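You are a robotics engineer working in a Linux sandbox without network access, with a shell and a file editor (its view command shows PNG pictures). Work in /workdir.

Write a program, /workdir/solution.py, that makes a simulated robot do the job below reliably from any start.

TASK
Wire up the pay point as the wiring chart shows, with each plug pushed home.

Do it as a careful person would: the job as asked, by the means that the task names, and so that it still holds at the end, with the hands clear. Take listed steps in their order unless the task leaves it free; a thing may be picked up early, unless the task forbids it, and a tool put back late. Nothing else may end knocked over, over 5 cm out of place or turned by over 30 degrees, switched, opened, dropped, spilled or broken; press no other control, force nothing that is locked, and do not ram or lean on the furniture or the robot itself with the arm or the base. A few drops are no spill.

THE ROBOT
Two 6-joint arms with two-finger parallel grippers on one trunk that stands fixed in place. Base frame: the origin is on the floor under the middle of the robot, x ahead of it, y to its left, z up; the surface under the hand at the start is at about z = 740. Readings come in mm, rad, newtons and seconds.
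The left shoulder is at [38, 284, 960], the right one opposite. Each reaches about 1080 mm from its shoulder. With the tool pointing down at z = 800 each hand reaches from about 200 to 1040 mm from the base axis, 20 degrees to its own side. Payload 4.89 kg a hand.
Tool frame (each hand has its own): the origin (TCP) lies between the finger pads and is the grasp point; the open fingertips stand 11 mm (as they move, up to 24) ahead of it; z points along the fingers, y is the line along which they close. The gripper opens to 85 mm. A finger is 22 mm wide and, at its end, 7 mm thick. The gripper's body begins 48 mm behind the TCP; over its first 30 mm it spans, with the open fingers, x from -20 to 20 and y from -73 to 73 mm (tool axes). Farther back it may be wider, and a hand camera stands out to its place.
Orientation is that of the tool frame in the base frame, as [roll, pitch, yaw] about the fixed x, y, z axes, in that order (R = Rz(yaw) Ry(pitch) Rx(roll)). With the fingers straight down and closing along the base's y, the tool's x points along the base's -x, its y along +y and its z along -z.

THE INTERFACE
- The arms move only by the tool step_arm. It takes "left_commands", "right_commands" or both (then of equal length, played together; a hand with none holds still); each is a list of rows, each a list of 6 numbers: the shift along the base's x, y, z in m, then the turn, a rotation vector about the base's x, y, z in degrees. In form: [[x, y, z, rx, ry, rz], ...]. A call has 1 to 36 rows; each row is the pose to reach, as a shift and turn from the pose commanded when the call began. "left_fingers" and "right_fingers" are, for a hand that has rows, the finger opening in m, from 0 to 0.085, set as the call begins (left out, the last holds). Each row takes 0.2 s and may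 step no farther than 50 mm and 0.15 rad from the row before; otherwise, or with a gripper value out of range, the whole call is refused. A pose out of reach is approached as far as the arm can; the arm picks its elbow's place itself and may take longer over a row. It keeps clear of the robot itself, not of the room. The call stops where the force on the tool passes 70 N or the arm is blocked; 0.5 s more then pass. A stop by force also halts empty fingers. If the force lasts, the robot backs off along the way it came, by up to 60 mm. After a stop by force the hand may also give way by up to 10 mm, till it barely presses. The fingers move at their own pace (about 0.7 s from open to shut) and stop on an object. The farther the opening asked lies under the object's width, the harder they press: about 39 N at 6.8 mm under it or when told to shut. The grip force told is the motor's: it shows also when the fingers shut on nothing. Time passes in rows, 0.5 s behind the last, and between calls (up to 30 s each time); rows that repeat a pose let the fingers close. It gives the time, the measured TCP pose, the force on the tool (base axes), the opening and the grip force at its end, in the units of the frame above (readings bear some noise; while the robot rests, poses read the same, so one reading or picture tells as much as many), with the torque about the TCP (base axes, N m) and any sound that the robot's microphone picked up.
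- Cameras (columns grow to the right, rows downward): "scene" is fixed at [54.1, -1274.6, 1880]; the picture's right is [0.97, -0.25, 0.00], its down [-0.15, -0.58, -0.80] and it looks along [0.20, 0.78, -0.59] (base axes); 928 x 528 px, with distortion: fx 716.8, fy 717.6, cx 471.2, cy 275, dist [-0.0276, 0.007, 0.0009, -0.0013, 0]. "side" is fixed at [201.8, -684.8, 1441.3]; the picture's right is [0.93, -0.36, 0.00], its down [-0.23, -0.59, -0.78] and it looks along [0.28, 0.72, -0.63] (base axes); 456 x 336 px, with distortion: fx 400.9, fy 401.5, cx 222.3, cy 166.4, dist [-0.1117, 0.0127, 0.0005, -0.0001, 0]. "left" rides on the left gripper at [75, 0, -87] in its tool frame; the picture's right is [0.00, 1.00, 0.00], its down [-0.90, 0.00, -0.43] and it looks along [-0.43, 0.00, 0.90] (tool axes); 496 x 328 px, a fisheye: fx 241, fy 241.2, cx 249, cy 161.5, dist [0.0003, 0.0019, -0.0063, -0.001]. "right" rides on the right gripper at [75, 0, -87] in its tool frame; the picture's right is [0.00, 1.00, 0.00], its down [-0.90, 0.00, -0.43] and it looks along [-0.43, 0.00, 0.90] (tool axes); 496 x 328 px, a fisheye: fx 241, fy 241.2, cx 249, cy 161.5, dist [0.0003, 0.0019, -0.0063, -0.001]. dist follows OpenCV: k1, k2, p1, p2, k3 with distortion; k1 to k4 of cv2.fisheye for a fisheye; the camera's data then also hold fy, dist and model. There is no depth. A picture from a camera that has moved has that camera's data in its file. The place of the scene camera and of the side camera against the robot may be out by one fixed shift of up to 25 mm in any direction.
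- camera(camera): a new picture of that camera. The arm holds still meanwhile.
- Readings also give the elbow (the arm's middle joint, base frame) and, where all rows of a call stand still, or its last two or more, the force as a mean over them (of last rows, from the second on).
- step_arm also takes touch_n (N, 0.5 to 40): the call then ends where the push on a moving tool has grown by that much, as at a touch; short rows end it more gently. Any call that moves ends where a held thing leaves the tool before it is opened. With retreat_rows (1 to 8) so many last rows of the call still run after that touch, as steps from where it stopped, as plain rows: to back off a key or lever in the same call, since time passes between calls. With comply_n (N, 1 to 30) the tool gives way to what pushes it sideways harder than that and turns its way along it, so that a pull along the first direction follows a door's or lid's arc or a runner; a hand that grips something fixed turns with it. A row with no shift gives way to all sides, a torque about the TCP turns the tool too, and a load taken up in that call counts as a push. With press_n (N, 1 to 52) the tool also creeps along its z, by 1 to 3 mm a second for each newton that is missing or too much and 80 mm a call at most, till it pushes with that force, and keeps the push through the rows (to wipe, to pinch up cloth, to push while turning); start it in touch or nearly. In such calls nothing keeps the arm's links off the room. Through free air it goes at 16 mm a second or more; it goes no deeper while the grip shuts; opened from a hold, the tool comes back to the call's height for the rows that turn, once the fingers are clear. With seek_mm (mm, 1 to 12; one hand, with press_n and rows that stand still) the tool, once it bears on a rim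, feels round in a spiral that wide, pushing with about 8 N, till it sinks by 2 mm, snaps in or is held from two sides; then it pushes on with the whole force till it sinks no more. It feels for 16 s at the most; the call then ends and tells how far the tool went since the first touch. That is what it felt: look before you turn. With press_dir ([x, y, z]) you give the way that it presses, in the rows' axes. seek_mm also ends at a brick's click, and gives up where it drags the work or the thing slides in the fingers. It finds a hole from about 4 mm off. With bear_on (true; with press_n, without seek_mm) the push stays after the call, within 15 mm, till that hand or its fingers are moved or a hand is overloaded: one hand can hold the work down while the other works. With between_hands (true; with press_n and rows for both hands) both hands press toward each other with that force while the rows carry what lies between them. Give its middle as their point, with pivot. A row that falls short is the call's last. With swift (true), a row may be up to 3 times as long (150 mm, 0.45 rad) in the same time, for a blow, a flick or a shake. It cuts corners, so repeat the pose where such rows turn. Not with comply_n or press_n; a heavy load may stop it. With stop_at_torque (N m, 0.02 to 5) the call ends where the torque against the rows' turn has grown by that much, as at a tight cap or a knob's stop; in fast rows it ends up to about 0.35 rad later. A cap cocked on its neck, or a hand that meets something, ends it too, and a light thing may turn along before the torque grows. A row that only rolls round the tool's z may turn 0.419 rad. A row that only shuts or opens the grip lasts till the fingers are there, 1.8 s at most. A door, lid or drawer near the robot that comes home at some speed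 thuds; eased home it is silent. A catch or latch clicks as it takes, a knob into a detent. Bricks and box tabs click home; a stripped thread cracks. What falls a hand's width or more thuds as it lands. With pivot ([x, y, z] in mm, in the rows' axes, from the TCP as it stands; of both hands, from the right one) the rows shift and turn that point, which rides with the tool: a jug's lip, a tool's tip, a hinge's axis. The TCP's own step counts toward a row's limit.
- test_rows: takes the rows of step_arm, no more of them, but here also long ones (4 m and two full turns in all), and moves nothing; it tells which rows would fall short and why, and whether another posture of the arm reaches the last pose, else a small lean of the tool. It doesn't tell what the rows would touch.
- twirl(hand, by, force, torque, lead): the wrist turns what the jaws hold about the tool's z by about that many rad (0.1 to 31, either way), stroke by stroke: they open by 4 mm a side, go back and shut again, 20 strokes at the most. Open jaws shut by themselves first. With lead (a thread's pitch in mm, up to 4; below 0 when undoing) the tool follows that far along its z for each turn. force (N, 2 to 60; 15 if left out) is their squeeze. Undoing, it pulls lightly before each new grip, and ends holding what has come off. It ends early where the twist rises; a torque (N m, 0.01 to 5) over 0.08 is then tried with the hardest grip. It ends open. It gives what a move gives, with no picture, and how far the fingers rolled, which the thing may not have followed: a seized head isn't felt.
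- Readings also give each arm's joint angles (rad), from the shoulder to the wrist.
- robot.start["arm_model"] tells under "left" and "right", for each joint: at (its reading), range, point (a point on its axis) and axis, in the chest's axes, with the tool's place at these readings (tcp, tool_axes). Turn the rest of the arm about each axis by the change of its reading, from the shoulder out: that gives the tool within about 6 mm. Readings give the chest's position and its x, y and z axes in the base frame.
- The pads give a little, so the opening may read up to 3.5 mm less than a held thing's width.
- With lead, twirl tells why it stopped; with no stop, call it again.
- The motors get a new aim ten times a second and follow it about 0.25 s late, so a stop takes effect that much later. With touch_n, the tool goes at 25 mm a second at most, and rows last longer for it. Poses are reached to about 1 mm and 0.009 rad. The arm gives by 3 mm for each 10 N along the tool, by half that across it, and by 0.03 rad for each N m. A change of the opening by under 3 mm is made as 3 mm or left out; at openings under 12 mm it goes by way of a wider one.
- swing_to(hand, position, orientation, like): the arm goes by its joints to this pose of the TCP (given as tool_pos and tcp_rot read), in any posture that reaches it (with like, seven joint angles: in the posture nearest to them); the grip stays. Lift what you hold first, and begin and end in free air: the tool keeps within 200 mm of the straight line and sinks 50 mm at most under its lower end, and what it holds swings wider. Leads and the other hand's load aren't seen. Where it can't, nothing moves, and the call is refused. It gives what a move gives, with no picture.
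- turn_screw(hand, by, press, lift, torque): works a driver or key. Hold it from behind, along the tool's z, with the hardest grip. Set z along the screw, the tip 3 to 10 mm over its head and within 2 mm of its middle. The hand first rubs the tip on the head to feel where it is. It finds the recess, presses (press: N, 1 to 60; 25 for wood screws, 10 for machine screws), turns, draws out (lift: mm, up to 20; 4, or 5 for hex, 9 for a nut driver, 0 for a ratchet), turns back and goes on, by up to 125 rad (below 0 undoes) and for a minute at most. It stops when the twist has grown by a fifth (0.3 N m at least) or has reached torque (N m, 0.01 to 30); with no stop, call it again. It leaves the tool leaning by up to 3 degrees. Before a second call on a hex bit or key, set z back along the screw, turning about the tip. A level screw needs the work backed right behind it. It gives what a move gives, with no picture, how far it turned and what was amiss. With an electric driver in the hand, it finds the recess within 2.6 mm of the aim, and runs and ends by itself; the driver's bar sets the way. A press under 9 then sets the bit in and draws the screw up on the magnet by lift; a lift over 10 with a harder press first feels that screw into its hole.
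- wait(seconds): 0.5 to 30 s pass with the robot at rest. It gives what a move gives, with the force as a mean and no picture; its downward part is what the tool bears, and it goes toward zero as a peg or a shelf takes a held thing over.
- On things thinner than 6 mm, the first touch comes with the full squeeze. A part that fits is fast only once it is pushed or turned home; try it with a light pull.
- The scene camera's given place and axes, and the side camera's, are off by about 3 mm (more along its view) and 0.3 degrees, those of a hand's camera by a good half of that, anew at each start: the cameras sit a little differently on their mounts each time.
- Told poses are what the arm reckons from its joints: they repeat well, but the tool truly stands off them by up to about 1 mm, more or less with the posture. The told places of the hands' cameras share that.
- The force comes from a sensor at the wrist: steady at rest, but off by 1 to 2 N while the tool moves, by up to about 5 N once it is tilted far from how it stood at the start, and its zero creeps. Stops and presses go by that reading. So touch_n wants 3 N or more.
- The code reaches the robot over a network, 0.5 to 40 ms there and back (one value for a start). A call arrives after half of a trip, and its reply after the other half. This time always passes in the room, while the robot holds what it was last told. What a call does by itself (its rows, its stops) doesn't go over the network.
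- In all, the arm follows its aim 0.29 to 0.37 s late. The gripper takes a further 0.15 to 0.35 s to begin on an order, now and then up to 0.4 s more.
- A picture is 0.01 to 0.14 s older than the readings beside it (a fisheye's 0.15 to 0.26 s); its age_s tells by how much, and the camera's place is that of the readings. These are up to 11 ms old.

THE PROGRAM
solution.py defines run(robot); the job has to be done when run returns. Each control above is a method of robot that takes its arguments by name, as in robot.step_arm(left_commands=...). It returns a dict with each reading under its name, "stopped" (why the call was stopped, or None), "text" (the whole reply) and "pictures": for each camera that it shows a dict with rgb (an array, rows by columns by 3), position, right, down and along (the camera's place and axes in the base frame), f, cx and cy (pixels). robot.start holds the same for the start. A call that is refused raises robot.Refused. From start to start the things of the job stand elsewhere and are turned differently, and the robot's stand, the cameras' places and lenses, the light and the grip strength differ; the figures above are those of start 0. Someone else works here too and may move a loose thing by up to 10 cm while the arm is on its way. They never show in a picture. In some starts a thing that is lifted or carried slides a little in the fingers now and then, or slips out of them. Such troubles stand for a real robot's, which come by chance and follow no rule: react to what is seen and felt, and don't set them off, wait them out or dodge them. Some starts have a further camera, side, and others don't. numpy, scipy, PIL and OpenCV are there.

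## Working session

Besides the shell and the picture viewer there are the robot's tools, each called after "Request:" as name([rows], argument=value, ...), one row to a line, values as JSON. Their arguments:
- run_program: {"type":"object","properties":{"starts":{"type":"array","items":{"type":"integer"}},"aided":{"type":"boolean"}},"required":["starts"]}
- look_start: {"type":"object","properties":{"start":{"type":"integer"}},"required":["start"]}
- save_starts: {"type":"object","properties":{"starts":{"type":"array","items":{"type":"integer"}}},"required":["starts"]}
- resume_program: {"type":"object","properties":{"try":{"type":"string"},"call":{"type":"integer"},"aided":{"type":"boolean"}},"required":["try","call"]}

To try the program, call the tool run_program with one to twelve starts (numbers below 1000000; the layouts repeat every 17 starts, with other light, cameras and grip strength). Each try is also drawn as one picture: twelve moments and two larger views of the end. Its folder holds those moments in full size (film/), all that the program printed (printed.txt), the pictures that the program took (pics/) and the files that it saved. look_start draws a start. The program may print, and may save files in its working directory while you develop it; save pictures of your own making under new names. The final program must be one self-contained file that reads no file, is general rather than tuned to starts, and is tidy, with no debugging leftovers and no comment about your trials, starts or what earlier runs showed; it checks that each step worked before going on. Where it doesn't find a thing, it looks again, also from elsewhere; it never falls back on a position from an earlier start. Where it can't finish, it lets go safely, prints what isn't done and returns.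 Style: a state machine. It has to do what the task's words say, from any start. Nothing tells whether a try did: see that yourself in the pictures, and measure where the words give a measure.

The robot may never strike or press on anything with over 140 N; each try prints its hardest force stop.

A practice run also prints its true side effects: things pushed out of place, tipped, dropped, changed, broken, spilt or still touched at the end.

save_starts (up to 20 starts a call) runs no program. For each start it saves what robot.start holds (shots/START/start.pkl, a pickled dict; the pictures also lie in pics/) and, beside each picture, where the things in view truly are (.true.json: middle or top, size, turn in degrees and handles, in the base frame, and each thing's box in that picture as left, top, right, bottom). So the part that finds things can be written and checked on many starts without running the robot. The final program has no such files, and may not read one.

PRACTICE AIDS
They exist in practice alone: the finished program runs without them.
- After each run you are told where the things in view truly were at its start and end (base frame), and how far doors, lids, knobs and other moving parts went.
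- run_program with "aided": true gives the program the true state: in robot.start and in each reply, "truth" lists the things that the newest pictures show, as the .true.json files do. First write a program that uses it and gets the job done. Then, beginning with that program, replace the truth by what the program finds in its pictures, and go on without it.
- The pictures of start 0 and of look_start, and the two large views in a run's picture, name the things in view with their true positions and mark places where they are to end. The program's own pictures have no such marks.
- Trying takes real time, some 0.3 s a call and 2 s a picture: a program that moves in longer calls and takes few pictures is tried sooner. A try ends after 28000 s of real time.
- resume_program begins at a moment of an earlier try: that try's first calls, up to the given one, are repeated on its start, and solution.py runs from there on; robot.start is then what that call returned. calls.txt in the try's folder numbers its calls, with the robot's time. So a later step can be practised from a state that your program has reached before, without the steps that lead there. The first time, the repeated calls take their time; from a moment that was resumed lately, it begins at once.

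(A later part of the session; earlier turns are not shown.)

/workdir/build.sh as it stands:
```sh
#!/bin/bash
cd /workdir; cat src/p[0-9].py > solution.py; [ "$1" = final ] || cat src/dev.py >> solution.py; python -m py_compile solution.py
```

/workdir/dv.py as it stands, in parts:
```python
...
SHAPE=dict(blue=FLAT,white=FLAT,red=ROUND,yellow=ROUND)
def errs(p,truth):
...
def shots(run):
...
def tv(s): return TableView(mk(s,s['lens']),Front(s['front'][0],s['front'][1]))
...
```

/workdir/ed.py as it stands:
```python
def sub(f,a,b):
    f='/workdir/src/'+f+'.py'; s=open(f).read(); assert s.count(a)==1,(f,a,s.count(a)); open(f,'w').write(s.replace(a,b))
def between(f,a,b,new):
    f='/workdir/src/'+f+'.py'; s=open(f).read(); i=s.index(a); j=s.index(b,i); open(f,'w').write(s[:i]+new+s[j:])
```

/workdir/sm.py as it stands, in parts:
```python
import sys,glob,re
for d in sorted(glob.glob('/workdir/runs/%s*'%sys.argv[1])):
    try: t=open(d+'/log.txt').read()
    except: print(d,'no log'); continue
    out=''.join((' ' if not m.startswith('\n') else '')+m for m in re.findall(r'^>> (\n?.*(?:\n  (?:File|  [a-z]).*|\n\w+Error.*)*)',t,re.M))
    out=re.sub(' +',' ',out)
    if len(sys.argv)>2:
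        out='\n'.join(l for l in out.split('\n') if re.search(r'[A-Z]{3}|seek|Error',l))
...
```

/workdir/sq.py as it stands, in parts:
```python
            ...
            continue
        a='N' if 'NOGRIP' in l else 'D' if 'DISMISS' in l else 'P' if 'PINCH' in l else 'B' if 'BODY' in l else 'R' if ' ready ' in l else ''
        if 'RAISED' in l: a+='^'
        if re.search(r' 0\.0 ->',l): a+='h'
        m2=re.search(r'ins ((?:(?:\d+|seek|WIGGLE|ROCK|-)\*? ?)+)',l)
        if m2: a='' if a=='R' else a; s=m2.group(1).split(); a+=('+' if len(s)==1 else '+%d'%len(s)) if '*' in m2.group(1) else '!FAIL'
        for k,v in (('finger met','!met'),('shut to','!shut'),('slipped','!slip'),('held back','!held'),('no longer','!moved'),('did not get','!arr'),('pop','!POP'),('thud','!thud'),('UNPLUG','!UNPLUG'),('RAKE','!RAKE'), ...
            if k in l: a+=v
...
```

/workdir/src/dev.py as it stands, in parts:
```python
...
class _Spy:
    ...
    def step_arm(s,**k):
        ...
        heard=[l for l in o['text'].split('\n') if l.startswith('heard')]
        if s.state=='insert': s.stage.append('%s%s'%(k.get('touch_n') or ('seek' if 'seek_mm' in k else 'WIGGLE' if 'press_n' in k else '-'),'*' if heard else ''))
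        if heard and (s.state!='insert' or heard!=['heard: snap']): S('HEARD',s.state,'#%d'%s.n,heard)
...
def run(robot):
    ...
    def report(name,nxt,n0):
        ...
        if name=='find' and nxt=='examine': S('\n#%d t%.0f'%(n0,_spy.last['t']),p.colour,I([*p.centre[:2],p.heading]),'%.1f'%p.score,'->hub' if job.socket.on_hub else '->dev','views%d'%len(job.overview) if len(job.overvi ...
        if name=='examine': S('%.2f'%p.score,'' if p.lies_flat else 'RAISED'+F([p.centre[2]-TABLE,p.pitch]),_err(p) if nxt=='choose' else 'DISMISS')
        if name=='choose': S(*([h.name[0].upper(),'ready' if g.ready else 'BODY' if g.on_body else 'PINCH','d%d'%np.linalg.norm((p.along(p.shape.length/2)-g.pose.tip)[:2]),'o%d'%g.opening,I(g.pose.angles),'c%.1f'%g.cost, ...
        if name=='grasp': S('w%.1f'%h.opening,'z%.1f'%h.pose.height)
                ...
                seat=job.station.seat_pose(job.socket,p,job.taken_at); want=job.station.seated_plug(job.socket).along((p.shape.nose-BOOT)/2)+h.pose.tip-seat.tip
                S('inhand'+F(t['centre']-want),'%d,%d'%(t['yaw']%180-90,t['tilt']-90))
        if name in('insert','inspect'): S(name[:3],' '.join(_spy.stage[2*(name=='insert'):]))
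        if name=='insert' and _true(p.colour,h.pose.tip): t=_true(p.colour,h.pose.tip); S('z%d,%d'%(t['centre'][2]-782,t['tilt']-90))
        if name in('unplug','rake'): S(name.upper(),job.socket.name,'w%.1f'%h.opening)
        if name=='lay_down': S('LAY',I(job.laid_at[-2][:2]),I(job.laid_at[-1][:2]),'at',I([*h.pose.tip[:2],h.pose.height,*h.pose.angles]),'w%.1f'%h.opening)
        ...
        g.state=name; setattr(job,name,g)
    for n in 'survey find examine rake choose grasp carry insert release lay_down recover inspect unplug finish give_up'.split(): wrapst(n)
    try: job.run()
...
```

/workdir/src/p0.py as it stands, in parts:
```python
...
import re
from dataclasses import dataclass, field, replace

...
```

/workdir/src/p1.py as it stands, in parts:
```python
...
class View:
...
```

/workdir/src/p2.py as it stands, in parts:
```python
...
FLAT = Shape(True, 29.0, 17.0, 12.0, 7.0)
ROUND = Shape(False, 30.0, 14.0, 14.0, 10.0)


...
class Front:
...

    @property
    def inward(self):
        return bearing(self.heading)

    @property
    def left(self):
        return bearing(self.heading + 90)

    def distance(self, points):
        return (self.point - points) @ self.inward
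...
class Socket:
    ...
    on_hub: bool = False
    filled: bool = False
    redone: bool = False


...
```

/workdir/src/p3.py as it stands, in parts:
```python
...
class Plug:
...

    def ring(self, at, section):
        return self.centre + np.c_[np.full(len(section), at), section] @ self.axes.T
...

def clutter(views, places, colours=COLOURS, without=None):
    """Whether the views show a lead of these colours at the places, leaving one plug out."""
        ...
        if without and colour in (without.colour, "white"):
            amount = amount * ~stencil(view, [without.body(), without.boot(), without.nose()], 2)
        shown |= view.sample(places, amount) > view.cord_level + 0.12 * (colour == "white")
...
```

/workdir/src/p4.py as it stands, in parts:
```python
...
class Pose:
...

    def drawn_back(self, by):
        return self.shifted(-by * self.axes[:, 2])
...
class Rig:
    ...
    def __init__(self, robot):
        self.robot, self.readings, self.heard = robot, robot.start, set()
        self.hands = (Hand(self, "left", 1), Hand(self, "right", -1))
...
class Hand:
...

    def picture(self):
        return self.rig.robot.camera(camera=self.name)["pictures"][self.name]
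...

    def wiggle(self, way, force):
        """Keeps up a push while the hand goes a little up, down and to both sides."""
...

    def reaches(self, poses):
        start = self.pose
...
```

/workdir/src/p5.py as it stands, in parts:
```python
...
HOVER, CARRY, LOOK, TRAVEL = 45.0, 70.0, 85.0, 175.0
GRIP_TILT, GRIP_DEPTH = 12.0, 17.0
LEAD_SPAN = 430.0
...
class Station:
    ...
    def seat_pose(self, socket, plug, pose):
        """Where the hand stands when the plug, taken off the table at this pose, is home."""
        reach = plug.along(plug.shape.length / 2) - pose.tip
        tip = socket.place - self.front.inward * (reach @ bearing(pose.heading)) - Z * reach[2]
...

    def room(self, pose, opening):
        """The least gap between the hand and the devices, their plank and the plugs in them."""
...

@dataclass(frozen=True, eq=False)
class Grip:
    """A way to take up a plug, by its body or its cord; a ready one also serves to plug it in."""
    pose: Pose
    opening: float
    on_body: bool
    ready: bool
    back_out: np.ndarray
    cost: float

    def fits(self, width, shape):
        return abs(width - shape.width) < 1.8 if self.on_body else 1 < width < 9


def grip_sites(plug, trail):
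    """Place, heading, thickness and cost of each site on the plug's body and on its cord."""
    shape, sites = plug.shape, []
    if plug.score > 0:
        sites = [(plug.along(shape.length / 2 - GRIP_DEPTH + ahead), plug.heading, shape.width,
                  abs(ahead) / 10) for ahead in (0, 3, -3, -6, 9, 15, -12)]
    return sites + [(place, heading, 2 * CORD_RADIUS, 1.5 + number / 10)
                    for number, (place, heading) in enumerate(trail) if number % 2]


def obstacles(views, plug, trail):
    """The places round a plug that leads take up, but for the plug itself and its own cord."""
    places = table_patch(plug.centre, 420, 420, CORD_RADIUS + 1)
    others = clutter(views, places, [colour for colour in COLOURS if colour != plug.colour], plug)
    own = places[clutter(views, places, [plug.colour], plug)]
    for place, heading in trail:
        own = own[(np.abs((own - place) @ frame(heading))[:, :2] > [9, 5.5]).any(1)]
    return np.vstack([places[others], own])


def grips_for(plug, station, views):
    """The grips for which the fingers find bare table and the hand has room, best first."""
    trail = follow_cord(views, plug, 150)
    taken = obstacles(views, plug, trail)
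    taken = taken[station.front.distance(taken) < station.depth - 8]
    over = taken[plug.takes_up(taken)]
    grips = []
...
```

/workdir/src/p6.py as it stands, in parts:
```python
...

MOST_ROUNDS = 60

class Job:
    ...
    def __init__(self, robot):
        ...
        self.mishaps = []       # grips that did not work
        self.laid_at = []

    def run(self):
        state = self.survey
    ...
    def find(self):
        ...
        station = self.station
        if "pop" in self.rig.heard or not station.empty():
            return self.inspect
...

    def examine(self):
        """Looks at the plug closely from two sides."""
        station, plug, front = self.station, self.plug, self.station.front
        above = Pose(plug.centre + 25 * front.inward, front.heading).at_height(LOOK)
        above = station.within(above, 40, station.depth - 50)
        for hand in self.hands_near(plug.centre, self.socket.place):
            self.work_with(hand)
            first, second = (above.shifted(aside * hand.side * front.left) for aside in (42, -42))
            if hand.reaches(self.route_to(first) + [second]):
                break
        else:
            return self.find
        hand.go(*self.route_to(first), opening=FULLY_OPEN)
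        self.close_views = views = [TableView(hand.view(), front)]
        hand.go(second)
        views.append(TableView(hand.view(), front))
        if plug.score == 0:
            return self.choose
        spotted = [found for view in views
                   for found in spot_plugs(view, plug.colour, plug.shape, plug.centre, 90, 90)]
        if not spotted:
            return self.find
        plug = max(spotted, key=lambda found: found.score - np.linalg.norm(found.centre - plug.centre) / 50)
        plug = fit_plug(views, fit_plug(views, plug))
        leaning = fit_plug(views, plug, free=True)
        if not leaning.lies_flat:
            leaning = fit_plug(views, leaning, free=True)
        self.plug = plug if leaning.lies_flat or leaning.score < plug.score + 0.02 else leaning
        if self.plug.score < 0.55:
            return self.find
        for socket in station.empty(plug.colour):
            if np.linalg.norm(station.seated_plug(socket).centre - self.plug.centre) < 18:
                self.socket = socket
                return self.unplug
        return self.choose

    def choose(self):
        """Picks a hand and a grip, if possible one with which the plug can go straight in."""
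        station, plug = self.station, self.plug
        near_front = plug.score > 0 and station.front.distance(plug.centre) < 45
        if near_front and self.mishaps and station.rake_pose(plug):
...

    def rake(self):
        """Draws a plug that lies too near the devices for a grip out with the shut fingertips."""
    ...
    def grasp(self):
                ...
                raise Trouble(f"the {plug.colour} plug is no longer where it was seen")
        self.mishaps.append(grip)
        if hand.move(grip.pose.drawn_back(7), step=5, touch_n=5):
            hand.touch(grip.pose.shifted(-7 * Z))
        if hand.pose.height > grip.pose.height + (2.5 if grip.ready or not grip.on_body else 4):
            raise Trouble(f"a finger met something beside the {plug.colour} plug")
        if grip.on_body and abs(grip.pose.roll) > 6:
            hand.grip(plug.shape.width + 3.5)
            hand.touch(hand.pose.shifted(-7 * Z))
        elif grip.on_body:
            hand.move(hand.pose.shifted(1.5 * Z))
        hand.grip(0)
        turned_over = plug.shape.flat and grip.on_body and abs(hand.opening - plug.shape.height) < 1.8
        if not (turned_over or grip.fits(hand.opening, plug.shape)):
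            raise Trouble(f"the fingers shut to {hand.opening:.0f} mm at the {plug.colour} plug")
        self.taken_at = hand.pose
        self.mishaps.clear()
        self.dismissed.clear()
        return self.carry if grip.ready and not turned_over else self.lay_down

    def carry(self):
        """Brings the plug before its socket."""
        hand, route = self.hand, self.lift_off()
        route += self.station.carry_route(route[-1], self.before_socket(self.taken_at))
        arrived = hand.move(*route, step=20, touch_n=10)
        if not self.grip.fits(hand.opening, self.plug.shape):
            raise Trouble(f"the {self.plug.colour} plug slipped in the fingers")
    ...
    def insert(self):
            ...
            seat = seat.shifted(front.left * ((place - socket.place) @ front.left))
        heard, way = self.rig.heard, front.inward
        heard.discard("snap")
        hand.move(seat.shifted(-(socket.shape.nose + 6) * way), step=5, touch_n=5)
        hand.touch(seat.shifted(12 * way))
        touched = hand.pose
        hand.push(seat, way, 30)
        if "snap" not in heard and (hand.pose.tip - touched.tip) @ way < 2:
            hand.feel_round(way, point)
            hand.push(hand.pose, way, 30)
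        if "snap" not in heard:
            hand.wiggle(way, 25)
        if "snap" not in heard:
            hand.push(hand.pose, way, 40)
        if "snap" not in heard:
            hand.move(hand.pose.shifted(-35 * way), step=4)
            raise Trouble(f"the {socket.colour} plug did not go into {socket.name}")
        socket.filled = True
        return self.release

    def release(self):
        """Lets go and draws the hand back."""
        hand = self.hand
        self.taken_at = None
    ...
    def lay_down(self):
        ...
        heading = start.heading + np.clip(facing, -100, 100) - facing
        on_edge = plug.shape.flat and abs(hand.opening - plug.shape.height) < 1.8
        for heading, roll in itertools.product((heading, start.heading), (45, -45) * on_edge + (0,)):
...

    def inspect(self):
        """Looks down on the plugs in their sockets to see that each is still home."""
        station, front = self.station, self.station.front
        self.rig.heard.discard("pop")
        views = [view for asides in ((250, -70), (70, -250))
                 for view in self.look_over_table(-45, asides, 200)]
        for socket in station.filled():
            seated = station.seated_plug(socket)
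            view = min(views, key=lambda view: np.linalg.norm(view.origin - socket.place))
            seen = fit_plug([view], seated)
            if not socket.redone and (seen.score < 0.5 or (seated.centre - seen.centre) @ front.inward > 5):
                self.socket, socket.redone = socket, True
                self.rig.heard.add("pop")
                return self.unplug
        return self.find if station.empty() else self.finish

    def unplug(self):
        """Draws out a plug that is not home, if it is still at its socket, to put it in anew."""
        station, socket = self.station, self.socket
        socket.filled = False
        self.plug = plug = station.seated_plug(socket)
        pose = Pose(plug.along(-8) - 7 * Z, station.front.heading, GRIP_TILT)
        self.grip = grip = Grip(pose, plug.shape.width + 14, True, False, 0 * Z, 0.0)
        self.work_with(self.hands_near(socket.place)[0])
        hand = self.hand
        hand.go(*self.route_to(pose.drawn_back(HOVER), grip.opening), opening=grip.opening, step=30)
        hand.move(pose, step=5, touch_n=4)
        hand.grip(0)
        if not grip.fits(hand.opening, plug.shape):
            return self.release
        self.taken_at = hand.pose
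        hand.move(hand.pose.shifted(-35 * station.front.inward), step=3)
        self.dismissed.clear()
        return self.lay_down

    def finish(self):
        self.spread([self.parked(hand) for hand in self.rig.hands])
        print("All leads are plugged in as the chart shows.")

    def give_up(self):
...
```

```bash
cd /workdir; cp -r src src_v14; cat > e1.py <<'E'
from ed import *
# ---- p2
sub('p2',"ROUND = Shape(False, 30.0, 14.0, 14.0, 10.0)\n","ON_EDGE = replace(FLAT, width=FLAT.height, height=FLAT.width)\nROUND = Shape(False, 30.0, 14.0, 14.0, 10.0)\n")
sub('p2',"    filled: bool = False\n    redone: bool = False\n","    filled: bool = False\n")
# ---- p3
between('p3',"    @property\n    def lies_flat","    def ring(",'''    @property
    def raised(self):
        return self.centre[2] - TABLE - self.shape.height / 2

    def laid_flat(self, shape):
        centre = np.r_[self.centre[:2], TABLE + shape.height / 2]
        return Plug(self.colour, shape, centre, self.heading)

''')
sub('p3',"def clutter(views,",'''def measure_plug(views, guess):
    """The plug near a guess that close views show best; it lies flat unless it clearly doesn't."""
    def off(plug, other=guess):
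        return np.linalg.norm((plug.centre - other.centre)[:2])

    def fitted(plug):
        return fit_plug(views, fit_plug(views, plug, free=True), free=True)

    spots, starts = [], []
    for view in views:
        spots += spot_plugs(view, guess.colour, guess.shape, guess.centre, 90, 90)
    for spot in sorted(spots, key=lambda spot: off(spot) / 50 - spot.score):
        if all(off(spot, other) > 12 or abs(wrap(spot.heading - other.heading)) > 40
               for other in starts):
            starts.append(spot)
    plug = max(map(fitted, starts[:3] or [guess]), key=lambda plug: plug.score - off(plug) / 250)
    if plug.score < 0.86:
        others = [replace(plug, heading=plug.heading + 180, pitch=-plug.pitch, roll=-plug.roll)]
        others += [plug.laid_flat(ON_EDGE)] * plug.shape.flat
        plug = max([plug, *map(fitted, others)], key=lambda plug: plug.score)
    level = fit_plug(views, plug.laid_flat(plug.shape))
    return level if level.score > plug.score - 0.015 else plug


def clutter(views,''')
sub('p3',"    def ring(self, at, section):",'''    def parts(self):
        return [self.body(), self.boot(), self.nose()]

    def ring(self, at, section):''')
sub('p3',"stencil(view, [without.body(), without.boot(), without.nose()], 2)","stencil(view, without.parts(), 2)")
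# ---- p4
sub('p4',"    def drawn_back(self, by):",'''    def on_table(self, opening):
        """The pose moved along the fingers till the lowest corner of their tips is on the table."""
        lowest = np.abs(self.axes[2, :2]) @ [11, opening / 2 + 7]
        return self.drawn_back((self.height - lowest) / self.axes[2, 2])

    def drawn_back(self, by):''')
sub('p4',"self.robot, self.readings, self.heard = robot, robot.start, set()","self.robot, self.readings, self.heard = robot, robot.start, Counter()")
sub('p0',"from dataclasses","from collections import Counter\nfrom dataclasses")
between('p4',"    def wiggle(","    def reaches(",'''    def sway(self, by, way, force):
        """Keeps up a push while the hand is shifted across it."""
        self.move(self.pose.shifted(by), step=0.75, press_n=force, press_dir=way.tolist())

''')
# ---- p5
between('p5',"        reach = plug.along(plug.shape.length / 2) - pose.tip","    def room(",'''        reach = (plug.along(plug.shape.length / 2) - pose.tip) @ frame(pose.heading, plug.pitch)
        tip = socket.place - self.front.inward * reach[0] - Z * reach[2]
        return Pose(tip, self.front.heading, pose.tilt - plug.pitch)

''')
s=open('src/p5.py').read(); s=s[:s.index("@dataclass(frozen=True, eq=False)\nclass Grip")]+'''@dataclass(frozen=True, eq=False)
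class Grip:
    """A way to take up a plug, by its body or its cord; a ready one also serves to plug it in."""
    pose: Pose
    opening: float
    on_body: bool = True
    over_cords: bool = False    # the fingertips stay above cords that lie on the table
    ready: bool = False
    back_out: np.ndarray = field(default_factory=lambda: np.zeros(3))
    cost: float = 0.0


def grip_sites(plug, trail):
    """Place, heading, thickness and cost of each site on the plug's body and on its cord."""
    shape, sites = plug.shape, []
    if plug.score > 0:
        sites = [(plug.along(shape.length / 2 - GRIP_DEPTH + ahead), plug.heading, shape.width,
                  abs(ahead) / 10) for ahead in (0, 3, -3, -6, 9, 15, -12)]
    return sites + [(place, heading, 2 * CORD_RADIUS, 2 + number / 10)
                    for number, (place, heading) in enumerate(trail) if number % 2]


def obstacles(views, plug, trail, heights):
    """The places round a plug where the views agree on a lead at one of these heights.

    The plug itself and its own cord don't count.
    """
    table = table_patch(plug.centre, 380, 380, 0)
    own = np.zeros(table.shape[:2], bool)
    for place, heading in trail:
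        own |= (np.abs((table - place) @ frame(heading))[..., :2] < [9, 5.5]).all(-1)
    others = [colour for colour in COLOURS if colour != plug.colour]
    blind = [(stencil(view, plug.parts(), 1) | ~view.usable).astype(np.uint8) for view in views]
    taken = np.zeros_like(own)
    for places in (table + height * Z for height in heights):
        shown = np.array([clutter([view], places, others, plug)
                          | clutter([view], places, [plug.colour], plug) & ~own for view in views])
        unseen = [view.sample(places, 1 - mask) == 0 for view, mask in zip(views, blind)]
        taken |= (shown | unseen).all(0) & (shown.sum(0) > (min(heights) > 5))
    return table[taken]


def best_opening(taken, place, heading, width):
    """How crowded the table is under the fingers, and the opening for which that holds."""
    along, aside, _ = np.abs((taken - place) @ frame(heading)).T
    return min((tight + np.sum((along < 12.5) & (aside < width / 2 + spare + 8)) / 5, width + 2 * spare)
               for spare, tight in ((8, 0.0), (5.5, 0.3), (3.5, 0.7)))


def hand_poses(station, place, heading, opening, leans):
    """The poses with these tilts and rolls in which the open hand has room at a place."""
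    for flip, (tilt, roll) in itertools.product((0, 180), leans):
        pose = Pose(place, wrap(heading + flip), tilt, roll)
        pose = max(pose.on_table(opening), pose.drawn_back(-12), key=lambda pose: pose.height)
        if min(station.room(pose.drawn_back(by), opening) for by in (0, 20, HOVER)) > 1.5:
            yield pose


def grips_for(plug, station, views):
    """The grips for which the hand has room, those for which the fingers find bare table first."""
    trail = follow_cord(views, plug, 150)
    low, high = (taken[station.front.distance(taken) < station.depth - 8] for taken in
                 (obstacles(views, plug, trail, heights) for heights in ((2, 6, 11, 16), (11, 16))))
    across = low[plug.takes_up(low) & (np.abs((low - plug.centre) @ plug.axes[:, 1]) < 7)]
    ready_tilt = GRIP_TILT + max(plug.pitch, 0)
    sure = plug.shape is not ON_EDGE and plug.score > 0.72 and plug.raised < 10 and abs(plug.pitch) < 16
    grips = []
    for place, heading, width, site_cost in grip_sites(plug, trail):
        on_body = width == plug.shape.width
        covered = np.sum((across - place) @ bearing(heading) > 0) > 5 or plug.score == 0
        back_out = -bearing(heading) * covered * (30 if on_body else 50)
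        crowding, opening = best_opening(low, place, heading, width)
        if crowding < 2:
            rolled = list(itertools.product((0, ready_tilt, 24), (6, -6, 12, -12, 17, -17)))
            for leans, spread in (([(0, 0), (ready_tilt, 0), (24, 0)], opening),
                                  (rolled if on_body else rolled[:2], min(opening, width + 11))):
                for pose in hand_poses(station, place, heading, spread, leans):
                    ready = (on_body and sure and site_cost < 0.7 and abs(pose.roll) <= 12
                             and pose.tilt == ready_tilt and abs(wrap(pose.heading - heading)) < 90)
                    cost = site_cost + crowding + abs(pose.roll) / 12 + pose.tilt / 24
                    grips.append(Grip(pose, spread, on_body, False, ready, back_out, cost))
        if on_body:
            crowding, opening = best_opening(high, place, heading, width)
            cost = site_cost + 0.8 + (crowding if crowding < 2 else 5 + crowding / 5)
            grips += [Grip(pose, opening, True, True, False, back_out, cost)
                      for pose in hand_poses(station, place, heading, opening, [(0, 0)])]
    return sorted(grips, key=lambda grip: grip.cost + abs(grip.pose.heading) / 360)
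'''
open('src/p5.py','w').write(s)
# ---- p6
sub('p6',"MOST_ROUNDS = 60","MOST_ROUNDS = 80")
sub('p6',"        self.laid_at = []\n","        self.laid_at = []\n        self.retried = []       # sockets whose plugs were tried by hand since the last pick-up\n")
sub('p6','if "pop" in self.rig.heard or not station.empty():','if self.rig.heard["pop"] or not station.empty():')
between('p6',"    def examine(self):","    def rake(self):",'''    def examine(self):
        """Looks at the plug closely from three sides."""
        station, plug, front = self.station, self.plug, self.station.front
        above = Pose(plug.centre + 25 * front.inward, front.heading).at_height(LOOK)
        above = station.within(above, 40, station.depth - 50)
        third = above.shifted(front.inward * (60 if front.distance(above.tip) > 150 else -60))
        for hand in self.hands_near(plug.centre, self.socket.place):
            self.work_with(hand)
            first, second = (above.shifted(aside * hand.side * front.left) for aside in (48, -48))
            if hand.reaches(self.route_to(first) + [second, third]):
                break
        else:
            return self.find
        self.close_views = []
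        for pose in (first, second, third):
            hand.go(*self.route_to(pose), opening=FULLY_OPEN)
            self.close_views.append(TableView(hand.view(), front))
        if plug.score == 0:
            return self.choose
        self.plug = plug = measure_plug(self.close_views, plug)
        if plug.score < 0.6:
            return self.find
        for socket in station.empty(plug.colour):
            if np.linalg.norm(station.seated_plug(socket).centre - plug.centre) < 18:
                self.socket = socket
                return self.replug
        return self.choose

    def choose(self):
        """Picks a hand and a grip, if possible one with which the plug can go straight in."""
        station, plug = self.station, self.plug
        grips = [grip for grip in grips_for(plug, station, self.close_views)
                 if all(np.linalg.norm(grip.pose.tip - other.pose.tip) > 8 for other in self.mishaps)]
        can_rake = plug.score > 0 and station.front.distance(plug.centre) < 45 and station.rake_pose(plug)
        if can_rake:
            grips = [grip for grip in grips if grip.on_body and not self.mishaps]
        for ready in (True, False):
            some = [grip for grip in grips if grip.ready == ready]
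            for hand in sorted(self.rig.hands, key=lambda hand: hand is not self.hand) if some else ():
                self.work_with(hand)
                self.grip = self.reachable(some)
                if self.grip:
                    return self.grasp
        self.mishaps.clear()
        return self.rake if can_rake else self.find

''')
between('p6',"        self.mishaps.append(grip)\n        if hand.move(grip.pose","    def carry(self):",'''        self.mishaps.append(grip)
        self.retried.clear()
        if hand.move(grip.pose.drawn_back(7), step=5, touch_n=5):
            hand.touch(grip.pose.shifted(-7 * Z))
        short = hand.pose.height - grip.pose.height
        if short > (4.5 if grip.on_body else 2.5):
            raise Trouble(f"a finger met something beside the {plug.colour} plug")
        if grip.on_body and abs(grip.pose.roll) > 6:
            hand.grip(plug.shape.width + 3.5)
            hand.touch(hand.pose.shifted(-7 * Z))
        elif grip.on_body:
            hand.move(hand.pose.at_height(max(hand.pose.height + 1.5, OVER_CORDS * grip.over_cords)))
        hand.grip(0)
        shape = self.socket.shape
        if not (hand.holds(shape.width) or hand.holds(shape.height) if grip.on_body
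                else 1 < hand.opening < 9):
            raise Trouble(f"the fingers shut to {hand.opening:.0f} mm at the {plug.colour} plug")
        self.taken_at = hand.pose
        self.mishaps.clear()
        self.dismissed.clear()
        return self.carry if grip.ready and short < 2 and hand.holds(shape.width) else self.lay_down

''')
sub('p5',"GRIP_TILT, GRIP_DEPTH = 12.0, 17.0","GRIP_TILT, GRIP_DEPTH, OVER_CORDS = 12.0, 17.0, 4.3")
sub('p4',"    def picture(self):",'''    def holds(self, width):
        return -1.8 < self.opening - width < 2.2

    def picture(self):''')
sub('p6',"if not self.grip.fits(hand.opening, self.plug.shape):","if not hand.holds(self.plug.shape.width):")
between('p6',"        heard, way = self.rig.heard, front.inward","    def release(self):",'''        heard, way = self.rig.heard, front.inward
        heard["snap"] = 0
        hand.move(seat.shifted(-(socket.shape.nose + 6) * way), step=5, touch_n=5)
        hand.touch(seat.shifted(12 * way))
        touched = hand.pose
        hand.push(seat, way, 30)
        if not heard["snap"] and (hand.pose.tip - touched.tip) @ way < 2:
            hand.feel_round(way, point)
            hand.push(hand.pose, way, 30)
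        first = Z if hand.pose.height < seat.height - 2 else -Z
        for by in (3, 3, -3, -3, -3, -3, 3, 3):
            if not heard["snap"]:
                hand.sway(by * first, way, 28)
        if not heard["snap"]:
            hand.push(hand.pose, way, 40)
        if not heard["snap"]:
            hand.move(hand.pose.shifted(-35 * way), step=4)
            raise Trouble(f"the {socket.colour} plug did not go into {socket.name}")
        socket.filled = True
        return self.release

''')
between('p6',"        on_edge = plug.shape.flat and","        return self.release\n\n    def recover",'''        roll = 50 * (-1) ** self.rounds
        rolls = (roll, -roll, 0) if plug.shape.flat and hand.holds(ON_EDGE.width) else (0,)
        for heading, roll in itertools.product((heading, start.heading), rolls):
            end = Pose(place - frame(heading) @ reach, heading, start.tilt, roll).at_height(25)
            onward = station.carry_route(route[-1], end)
            if station.room(end.at_height(5), FLAT.width + 10) > 3 and hand.reaches(route + onward):
                hand.move(*route, *onward, step=20, touch_n=10)
                break
        down = hand.pose.at_height(hand.pose.on_table(hand.opening + 10).height + 2)
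        if hand.opening > 1 and hand.pose.height > down.height and station.way_is_clear(
                [hand.pose, down], hand.opening):
            hand.move(down, step=3, touch_n=4)
''')
between('p6',"    def inspect(self):","    def finish(self):",'''    def inspect(self):
        """Looks down on the plugs in their sockets; a doubt or a pop has one tried by hand."""
        station, front = self.station, self.station.front
        views = [view for asides in ((250, -70), (70, -250))
                 for view in self.look_over_table(-45, asides, 200)]

        def gap(socket):
            seated = station.seated_plug(socket)
            view = min(views, key=lambda view: np.linalg.norm(view.origin - socket.place))
            seen = fit_plug([view], seated)
            return np.linalg.norm(seated.centre - seen.centre) if seen.score > 0.5 else np.inf

        gaps = {socket: gap(socket) for socket in station.filled() if socket not in self.retried}
        if gaps and (self.rig.heard["pop"] or max(gaps.values()) > 5):
            self.socket = max(gaps, key=gaps.get)
            return self.replug
        self.rig.heard["pop"] = 0
        return self.find if station.empty() else self.finish

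    def replug(self):
        """Takes the plug at a socket, if one is there, and draws it back to push it in anew."""
        station, socket, heard = self.station, self.socket, self.rig.heard
        self.retried.append(socket)
        self.plug = plug = station.seated_plug(socket)
        pose = Pose(plug.along(plug.shape.length / 2 - GRIP_DEPTH - 3) - 5 * Z, plug.heading, GRIP_TILT)
        self.grip = grip = Grip(pose, plug.shape.width + 14)
        self.work_with(self.hands_near(socket.place)[0])
        hand, socket.filled = self.hand, False
        hand.go(*self.route_to(pose.drawn_back(HOVER), grip.opening), opening=grip.opening, step=30)
        hand.move(pose, step=5, touch_n=4)
        hand.grip(0)
        if hand.holds(plug.shape.width):
            self.taken_at = hand.pose
            hand.move(self.before_socket(hand.pose), step=3)
            socket.filled = not hand.holds(plug.shape.width)
        heard["pop"] = max(heard["pop"] - (not socket.filled), 0)
        return self.insert if hand.holds(plug.shape.width) else self.release

''')
# dev
sub('dev',"'' if p.lies_flat else 'RAISED'+F([p.centre[2]-TABLE,p.pitch])","'EDGE' if p.shape is ON_EDGE else '','' if abs(p.raised)+abs(p.pitch)<.5 else 'RAISED'+F([p.raised,p.pitch])")
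sub('dev',"'ready' if g.ready else 'BODY' if g.on_body else 'PINCH'","'ready' if g.ready else 'HIGH' if g.over_cords else 'BODY' if g.on_body else 'PINCH'")
sub('dev',"'WIGGLE' if","'SW' if")
sub('dev',"in('unplug','rake')","in('replug','rake')")
sub('dev',"inspect unplug finish","inspect replug finish")
sub('dev',"t['yaw']%180-90,t['tilt']-90))\n        if name in('insert'","t['yaw']%180-90,t['tilt']-90))\n        if name in('insert'")
E
python e1.py && ./build.sh; sed -i "s/'P' if 'PINCH' in l else/'P' if 'PINCH' in l else 'H' if 'HIGH' in l else/; s/WIGGLE|ROCK/WIGGLE|SW/; s/('UNPLUG','!UNPLUG')/('REPLUG','!REPLUG'),('EDGE','!edge')/" sq.py
cat > t9.py <<'E'
from dv import *
import glob,time
out=[]
for d in sorted(glob.glob('runs/014_start*')):
    r=d.split('/')[-1]; E=[s for s in shots(r) if s['tag']=='examine']
    for a,b in zip(E[::2],E[1::2]):
        V=[tv(a),tv(b)]; g=Plug(a['colour'],SHAPE[a['colour']],a['plug'][0],a['plug'][1]); t=time.time()
        p=measure_plug(V,g); t1=time.time()-t; e=errs(p,a['truth']); T=[t for t in a['truth'] if t['name']==g.colour+' plug']; tt=min(T,key=lambda t:np.linalg.norm(t['centre']-p.centre))
        gs=grips_for(p,station(a),V) if p.score>.6 else []; rd=[x for x in gs if x.ready]; g0=(rd or gs or [None])[0]
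        if np.abs(e[:3]).max()>2 or p.score<.8 or p.pitch or tt['tilt']!=90 or not rd:
            print(r[9:],a['n'],g.colour[0],'%.2f'%p.score,'E'*(p.shape is ON_EDGE),e[:3].round(),'p%d/%d'%(p.pitch,tt['tilt']-90),g0 and ('R' if g0.ready else 'H' if g0.over_cords else 'B' if g0.on_body else 'P')+'%.1f'%g0.cost,'%.0f+%.0fs'%(t1,time.time()-t-t1),flush=True)
E
timeout 570 python t9.py | sed 's/  */ /g' | paste - - | cut -c1-200
```

```text
0 23 w 0.88 [1. 0. 0.] p0/0 B1.9 0+1s	0 42 b 0.90 [-1. -0. 0.] p0/0 B1.0 1+1s
0 66 w 0.88 [ 1. -0. -0.] p0/0 R0.5 0+1s	0 91 b 0.91 [-1. -0. 0.] p0/0 R0.5 0+1s
0 115 b 0.90 [-1. -0. 0.] p0/0 R0.5 1+1s	0 140 r 0.88 [-1. -0. 0.] p0/0 P3.1 0+0s
0 164 r 0.89 [-0. -0. -1.] p0/-4 R0.5 0+1s	0 188 r 0.89 [1. 0. 0.] p0/0 R0.5 1+1s
0 212 y 0.87 [-1. 0. -3.] p0/0 H3.1 0+0s	0 221 y 0.86 [ 1. 2. -3.] p0/2 P2.9 1+1s
0 242 y 0.74 [-3. -4. 9.] p-8/0 P4.5 1+0s	0 263 w 0.41 E [-63. -21. -22.] p-15/1 None 1+0s
0 273 y 0.87 [-1. 1. -0.] p0/0 H7.3 0+0s	0 282 w 0.31 E [-19. 5. -36.] p-9/1 None 1+0s
0 292 y 0.79 [-5. 1. -2.] p0/-10 H7.1 1+0s	0 307 y 0.86 [-3. 1. -1.] p0/-5 H6.3 1+0s
0 318 y 0.59 [144. -47. -1.] p0/-5 None 1+0s	0 327 y 0.61 [ 57. -23. 6.] p13/-5 H6.6 1+0s
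0 339 y 0.61 [ 88. -46. 14.] p5/-5 H9.2 1+0s	0 348 w 0.36 E [ 76. 50. -33.] p0/1 None 1+0s
0 361 w 0.34 E [ -6. 10. -38.] p-9/1 None 1+0s	0 378 w 0.35 E [ -8. 4. -37.] p-7/1 None 1+0s
0 398 w 0.42 E [-67. 36. -6.] p-9/0 None 1+0s	0 419 w 0.92 [-3. -1. -2.] p5/0 B4.5 1+1s
0 440 w 0.88 [ 2. -0. -1.] p0/-4 R0.5 0+1s	0 464 y 0.88 [-2. 0. -1.] p0/-3 R0.5 1+1s
0 497 y 0.89 [-0. -0. 4.] p-5/-10 R0.5 1+1s	0 523 y 0.87 [-0. 0. 0.] p0/0 H1.2 1+0s
0 543 y 0.48 [-67. 219. -0.] p0/0 None 1+0s	0 595 y 0.43 [-11. -4. -37.] p-38/0 None 1+0s
0 615 y 0.53 [ -3. 12. -36.] p-29/0 None 1+0s	0 635 y 0.46 [-106. -29. -29.] p-8/0 None 1+0s
0 655 y 0.49 [-97. 204. -8.] p-6/0 None 1+0s	0 675 y 0.47 [145. 174. -0.] p0/0 None 1+0s
0 695 y 0.56 [ -97. -181. -1.] p5/0 None 1+0s	0 715 y 0.47 [-181. -6. -35.] p0/0 None 1+0s
0 735 y 0.56 [-131. 87. -0.] p0/0 None 1+0s	0 755 y 0.88 [-1. 0. -0.] p0/0 H1.9 1+0s
0 777 y 0.88 [-0. 0. 2.] p-1/-1 R1.1 1+1s	12 24 b 0.90 [-1. -0. 0.] p0/0 R0.5 1+1s
12 48 b 0.90 [-0. 0. 0.] p0/0 R0.5 1+1s	12 72 w 0.87 [ 0. -1. -0.] p0/0 R1.4 0+1s
12 98 w 0.88 [ 1. -1. -0.] p0/0 B3.0 0+0s	12 119 w 0.87 [ 1. -0. -0.] p0/0 R0.5 0+1s
12 152 w 0.83 [-1. -0. -0.] p8/12 R2.0 1+0s	12 170 w 0.82 [-1. -0. 0.] p8/12 R2.2 1+0s
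12 195 w 0.76 E [ 0. -2. -1.] p0/0 P2.7 1+0s	12 217 w 0.81 E [-1. 0. 1.] p-1/0 P3.0 1+0s
12 274 b 0.90 [ 0. -1. 0.] p0/-1 R0.5 1+1s	12 297 w 0.85 [-1. 0. 2.] p1/0 R0.6 1+1s
12 321 w 0.75 E [ 0. -2. -1.] p0/0 P3.6 1+0s	12 345 w 0.75 E [-1. -1. -0.] p0/0 P3.5 1+0s
12 376 w 0.89 [-2. -1. 0.] p-6/0 B2.4 1+1s	12 397 w 0.83 [-0. -1. -0.] p0/0 R0.5 1+1s
12 421 r 0.90 [-0. 0. 3.] p-1/0 R0.5 1+1s	12 445 r 0.86 [-1. -0. 0.] p0/0 P4.3 1+0s
12 466 r 0.88 [-0. 0. 0.] p0/0 R0.5 1+1s	12 490 y 0.78 [ 0. -0. 5.] p2/0 P3.3 1+1s
12 499 y 0.76 [ 1. -1. 7.] p0/0 P3.3 1+1s	12 520 y 0.88 [-1. -0. -1.] p8/12 P4.1 1+1s
12 542 y 0.82 [-2. 1. 0.] p0/0 B1.8 1+0s	12 565 y 0.74 [-3. -1. 7.] p-7/-13 B0.3 1+1s
12 582 y 0.89 [0. 1. 2.] p33/-11 B0.0 1+1s	12 609 y 0.87 [-1. -1. 2.] p-5/-11 R3.0 1+0s
12 622 y 0.83 [ 1. -0. -1.] p17/-11 B3.4 1+0s	12 635 y 0.88 [-1. -0. 1.] p-13/-11 B2.9 1+0s
12 655 y 0.86 [0. 1. 1.] p19/-11 B2.2 1+0s	12 668 y 0.86 [-1. -0. 0.] p-8/-11 B2.3 1+0s
12 688 y 0.51 [ -5. -11. -36.] p-30/-1 None 1+0s	12 708 y 0.48 [ 79. 88. -11.] p-11/-11 None 1+0s
12 729 y 0.71 [3. 2. 0.] p-2/-12 P2.9 1+0s	12 739 y 0.69 [10. -2. 4.] p-9/-12 H1.4 2+0s
12 758 y 0.65 [-25. 1. 5.] p-11/-12 B0.2 1+1s	12 777 y 0.67 [-57. -3. 10.] p-16/-10 B1.6 1+1s
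12 798 y 0.73 [-2. 2. 3.] p-3/-9 P3.5 1+1s	12 808 y 0.65 [-57. -13. 9.] p-17/-9 B1.8 1+1s
12 827 y 0.69 [-57. -7. 10.] p-12/-8 P2.3 1+0s	12 851 y 0.86 [-1. -0. 1.] p-19/-18 B0.0 1+1s
12 874 y 0.90 [-1. -0. 1.] p-18/-24 B0.0 1+1s	12 896 y 0.88 [-0. 1. 4.] p-5/0 R0.5 1+1s
15 23 w 0.86 [-0. -2. 0.] p0/0 R0.5 1+1s	15 46 w 0.86 [ 0. -1. -0.] p0/0 R0.5 0+1s
15 70 b 0.91 [-1. 1. 2.] p-2/0 R0.5 1+1s	15 93 b 0.90 [-1. 1. 0.] p0/0 R0.5 1+1s
15 116 y 0.86 [-1. -0. 0.] p0/0 R0.5 1+1s	15 140 y 0.90 [1. 0. 0.] p0/0 R1.5 1+1s
15 165 r 0.88 [-0. -0. 1.] p4/5 R0.7 1+1s	15 189 r 0.84 [-0. -1. 0.] p0/-2 R0.5 1+1s
2 23 b 0.90 [ 0. -0. 0.] p0/0 R0.5 1+1s	2 46 b 0.89 [ 1. -1. 0.] p0/0 R0.5 0+1s
2 69 w 0.86 [-0. 0. -0.] p0/0 R0.5 0+1s	2 93 w 0.85 [ 0. -0. -0.] p0/0 R0.5 1+1s
2 118 r 0.88 [-1. 1. 6.] p-6/0 R0.5 1+1s	2 143 r 0.85 [-0. -1. 0.] p0/0 P2.1 0+1s
2 165 r 0.88 [ 0. -0. -1.] p0/-3 R0.5 1+1s	2 189 y 0.78 [2. 0. 0.] p0/0 P3.8 1+1s
2 199 y 0.75 [-3. -2. 6.] p-13/0 P4.0 1+0s	2 221 y 0.77 [-5. -2. 8.] p1/0 R1.1 1+1s
2 240 y 0.75 [12. 1. 6.] p-6/0 R0.8 1+0s	2 263 y 0.86 [-1. -0. 0.] p0/0 R0.5 1+1s
2 287 y 0.87 [ 1. 0. -2.] p0/-7 R0.5 1+1s	3 24 b 0.91 [-0. 0. 0.] p0/0 R1.5 1+1s
3 49 b 0.91 [-1. 1. 0.] p0/0 R0.5 1+1s	3 72 w 0.89 [-0. -1. -1.] p-7/0 B1.4 0+1s
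3 91 w 0.90 [-0. -1. -0.] p-6/0 R1.5 1+1s	3 114 w 0.89 [ 0. -1. -0.] p0/0 R1.0 1+1s
3 139 w 0.87 [-1. -0. -0.] p0/0 R0.5 1+1s	3 163 y 0.89 [-1. -1. 4.] p0/0 R0.5 1+1s
3 187 r 0.88 [0. 1. 0.] p0/0 R0.5 0+1s	3 211 r 0.80 [-1. -0. 0.] p0/0 H2.4 1+0s
3 228 r 0.76 [-1. -2. 4.] p6/-1 P2.9 1+0s	3 250 r 0.87 [ 0. -0. 1.] p-22/-23 B1.5 1+0s
3 272 r 0.90 [-0. 0. -0.] p-6/-22 P2.3 1+0s	3 293 r 0.90 [-0. 1. 1.] p-8/-20 B3.2 1+0s
3 309 r 0.90 [0. 1. 2.] p-7/-19 B2.6 1+0s	3 331 r 0.85 [ 2. -1. -0.] p0/-6 R1.7 1+0s
3 354 r 0.87 [-1. -0. -3.] p0/-11 R1.3 1+1s	3 381 y 0.84 [-1. -0. 0.] p0/1 P2.3 1+1s
3 403 y 0.88 [-1. 0. 3.] p-1/-2 R0.5 0+1s	5 24 w 0.87 [1. 0. 0.] p0/0 R1.0 0+1s
5 49 w 0.87 [ 0. -0. -0.] p0/0 R0.5 0+1s	5 73 b 0.90 [-1. -0. 0.] p0/0 R0.5 1+1s
5 96 b 0.91 [-0. 0. 3.] p-1/0 R0.5 0+1s	5 119 r 0.89 [0. 1. 4.] p-5/0 R0.5 1+1s
5 143 r 0.88 [-0. -1. 0.] p0/0 R0.5 1+1s	5 167 y 0.85 [-0. -0. 2.] p-1/0 B2.0 1+0s
5 189 y 0.84 [-1. -0. 0.] p0/0 R0.5 1+1s	5 213 y 0.88 [-0. -1. -1.] p0/-3 B1.5 1+1s
5 235 y 0.90 [ 1. -1. -0.] p-7/-14 R0.5 1+1s	5 266 y 0.91 [-0. 0. 1.] p-12/-15 R0.5 1+1s
5 288 y 0.88 [ 0. -0. -0.] p0/0 R0.5 1+1s	6 23 b 0.90 [ 0. -1. 0.] p0/0 B1.4 0+1s
6 46 b 0.91 [-0. -0. 0.] p0/0 R0.5 1+1s	6 69 b 0.90 [ 0. -1. 0.] p0/0 R0.5 1+1s
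6 93 y 0.87 [-1. 0. 0.] p0/0 R0.5 1+1s	6 117 w 0.86 [ 0. 0. -0.] p0/0 R1.2 0+1s
6 142 w 0.82 [-3. -1. -1.] p12/0 H7.8 1+0s	6 164 w 0.86 [-0. 0. -2.] p-13/-13 R0.5 1+1s
6 190 y 0.89 [-2. -0. -0.] p0/0 B1.5 1+1s	6 215 r 0.67 [ 0. -3. 0.] p0/0 P4.6 1+0s
6 242 r 0.68 [-0. -3. 0.] p0/0 P4.7 1+0s	6 265 r 0.86 [-1. -1. 0.] p0/0 R0.5 0+1s
6 290 r 0.86 [0. 0. 0.] p0/0 P2.1 1+1s	7 23 w 0.87 [-0. 1. 0.] p0/0 R1.5 1+1s
7 50 w 0.86 [-2. -2. -2.] p16/0 B0.0 1+0s	7 75 r 0.86 [-1. 0. 0.] p0/0 R0.5 1+1s
7 100 r 0.88 [-1. -1. 0.] p0/0 R0.5 1+1s	7 124 b 0.71 [-0. 5. 7.] p0/0 P3.0 2+1s
7 145 b 0.90 [-1. 0. 0.] p0/0 R0.5 1+1s	7 168 b 0.90 [-1. 0. 0.] p0/0 R0.5 1+1s
7 192 y 0.86 [-1. 0. 0.] p0/0 R1.2 1+1s	7 216 y 0.90 [-0. -0. 5.] p-1/0 R0.5 0+1s
7 232 y 0.87 [-0. -1. 0.] p0/0 P3.5 0+0s	7 254 y 0.90 [-1. -0. 3.] p-5/-2 R0.5 1+1s
```

```bash
cd /workdir; cat > e2.py <<'E'
from ed import *
sub('p3',"level.score > plug.score - 0.015","level.score > plug.score - 0.03")
open('src/stress.py','w').write('''
# ---- stress: wrong pitch at some insertions, high grips for some free plugs
_rng=np.random.default_rng()
_seat=Station.seat_pose; _bias={}
def _seat_pose(self,socket,plug,pose):
    seat=_seat(self,socket,plug,pose)
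    if _spy.state!='insert' and _spy.state!='carry': return seat
    if id(pose) not in _bias:
        _bias[id(pose)]=(pose,0 if _rng.random()>.3 else -_rng.uniform(8,14) if socket.on_hub else _rng.uniform(7,12))
        if _bias[id(pose)][1]: S('BIAS%d'%_bias[id(pose)][1])
    e=_bias[id(pose)][1]
    return replace(seat,tilt=seat.tilt+e,tip=seat.tip+Z*(3 if e<0 else 0))
Station.seat_pose=_seat_pose
_grips=grips_for
def grips_for(plug,station,views):
    g=_grips(plug,station,views); h=[x for x in g if x.over_cords and x.cost<2]
    if h and _rng.random()<.15: S('FORCED'); return h
    return g
''')
E
python e2.py; ./build.sh; cat src/stress.py >> solution.py; python -m py_compile solution.py
```

```text
(no output)
```

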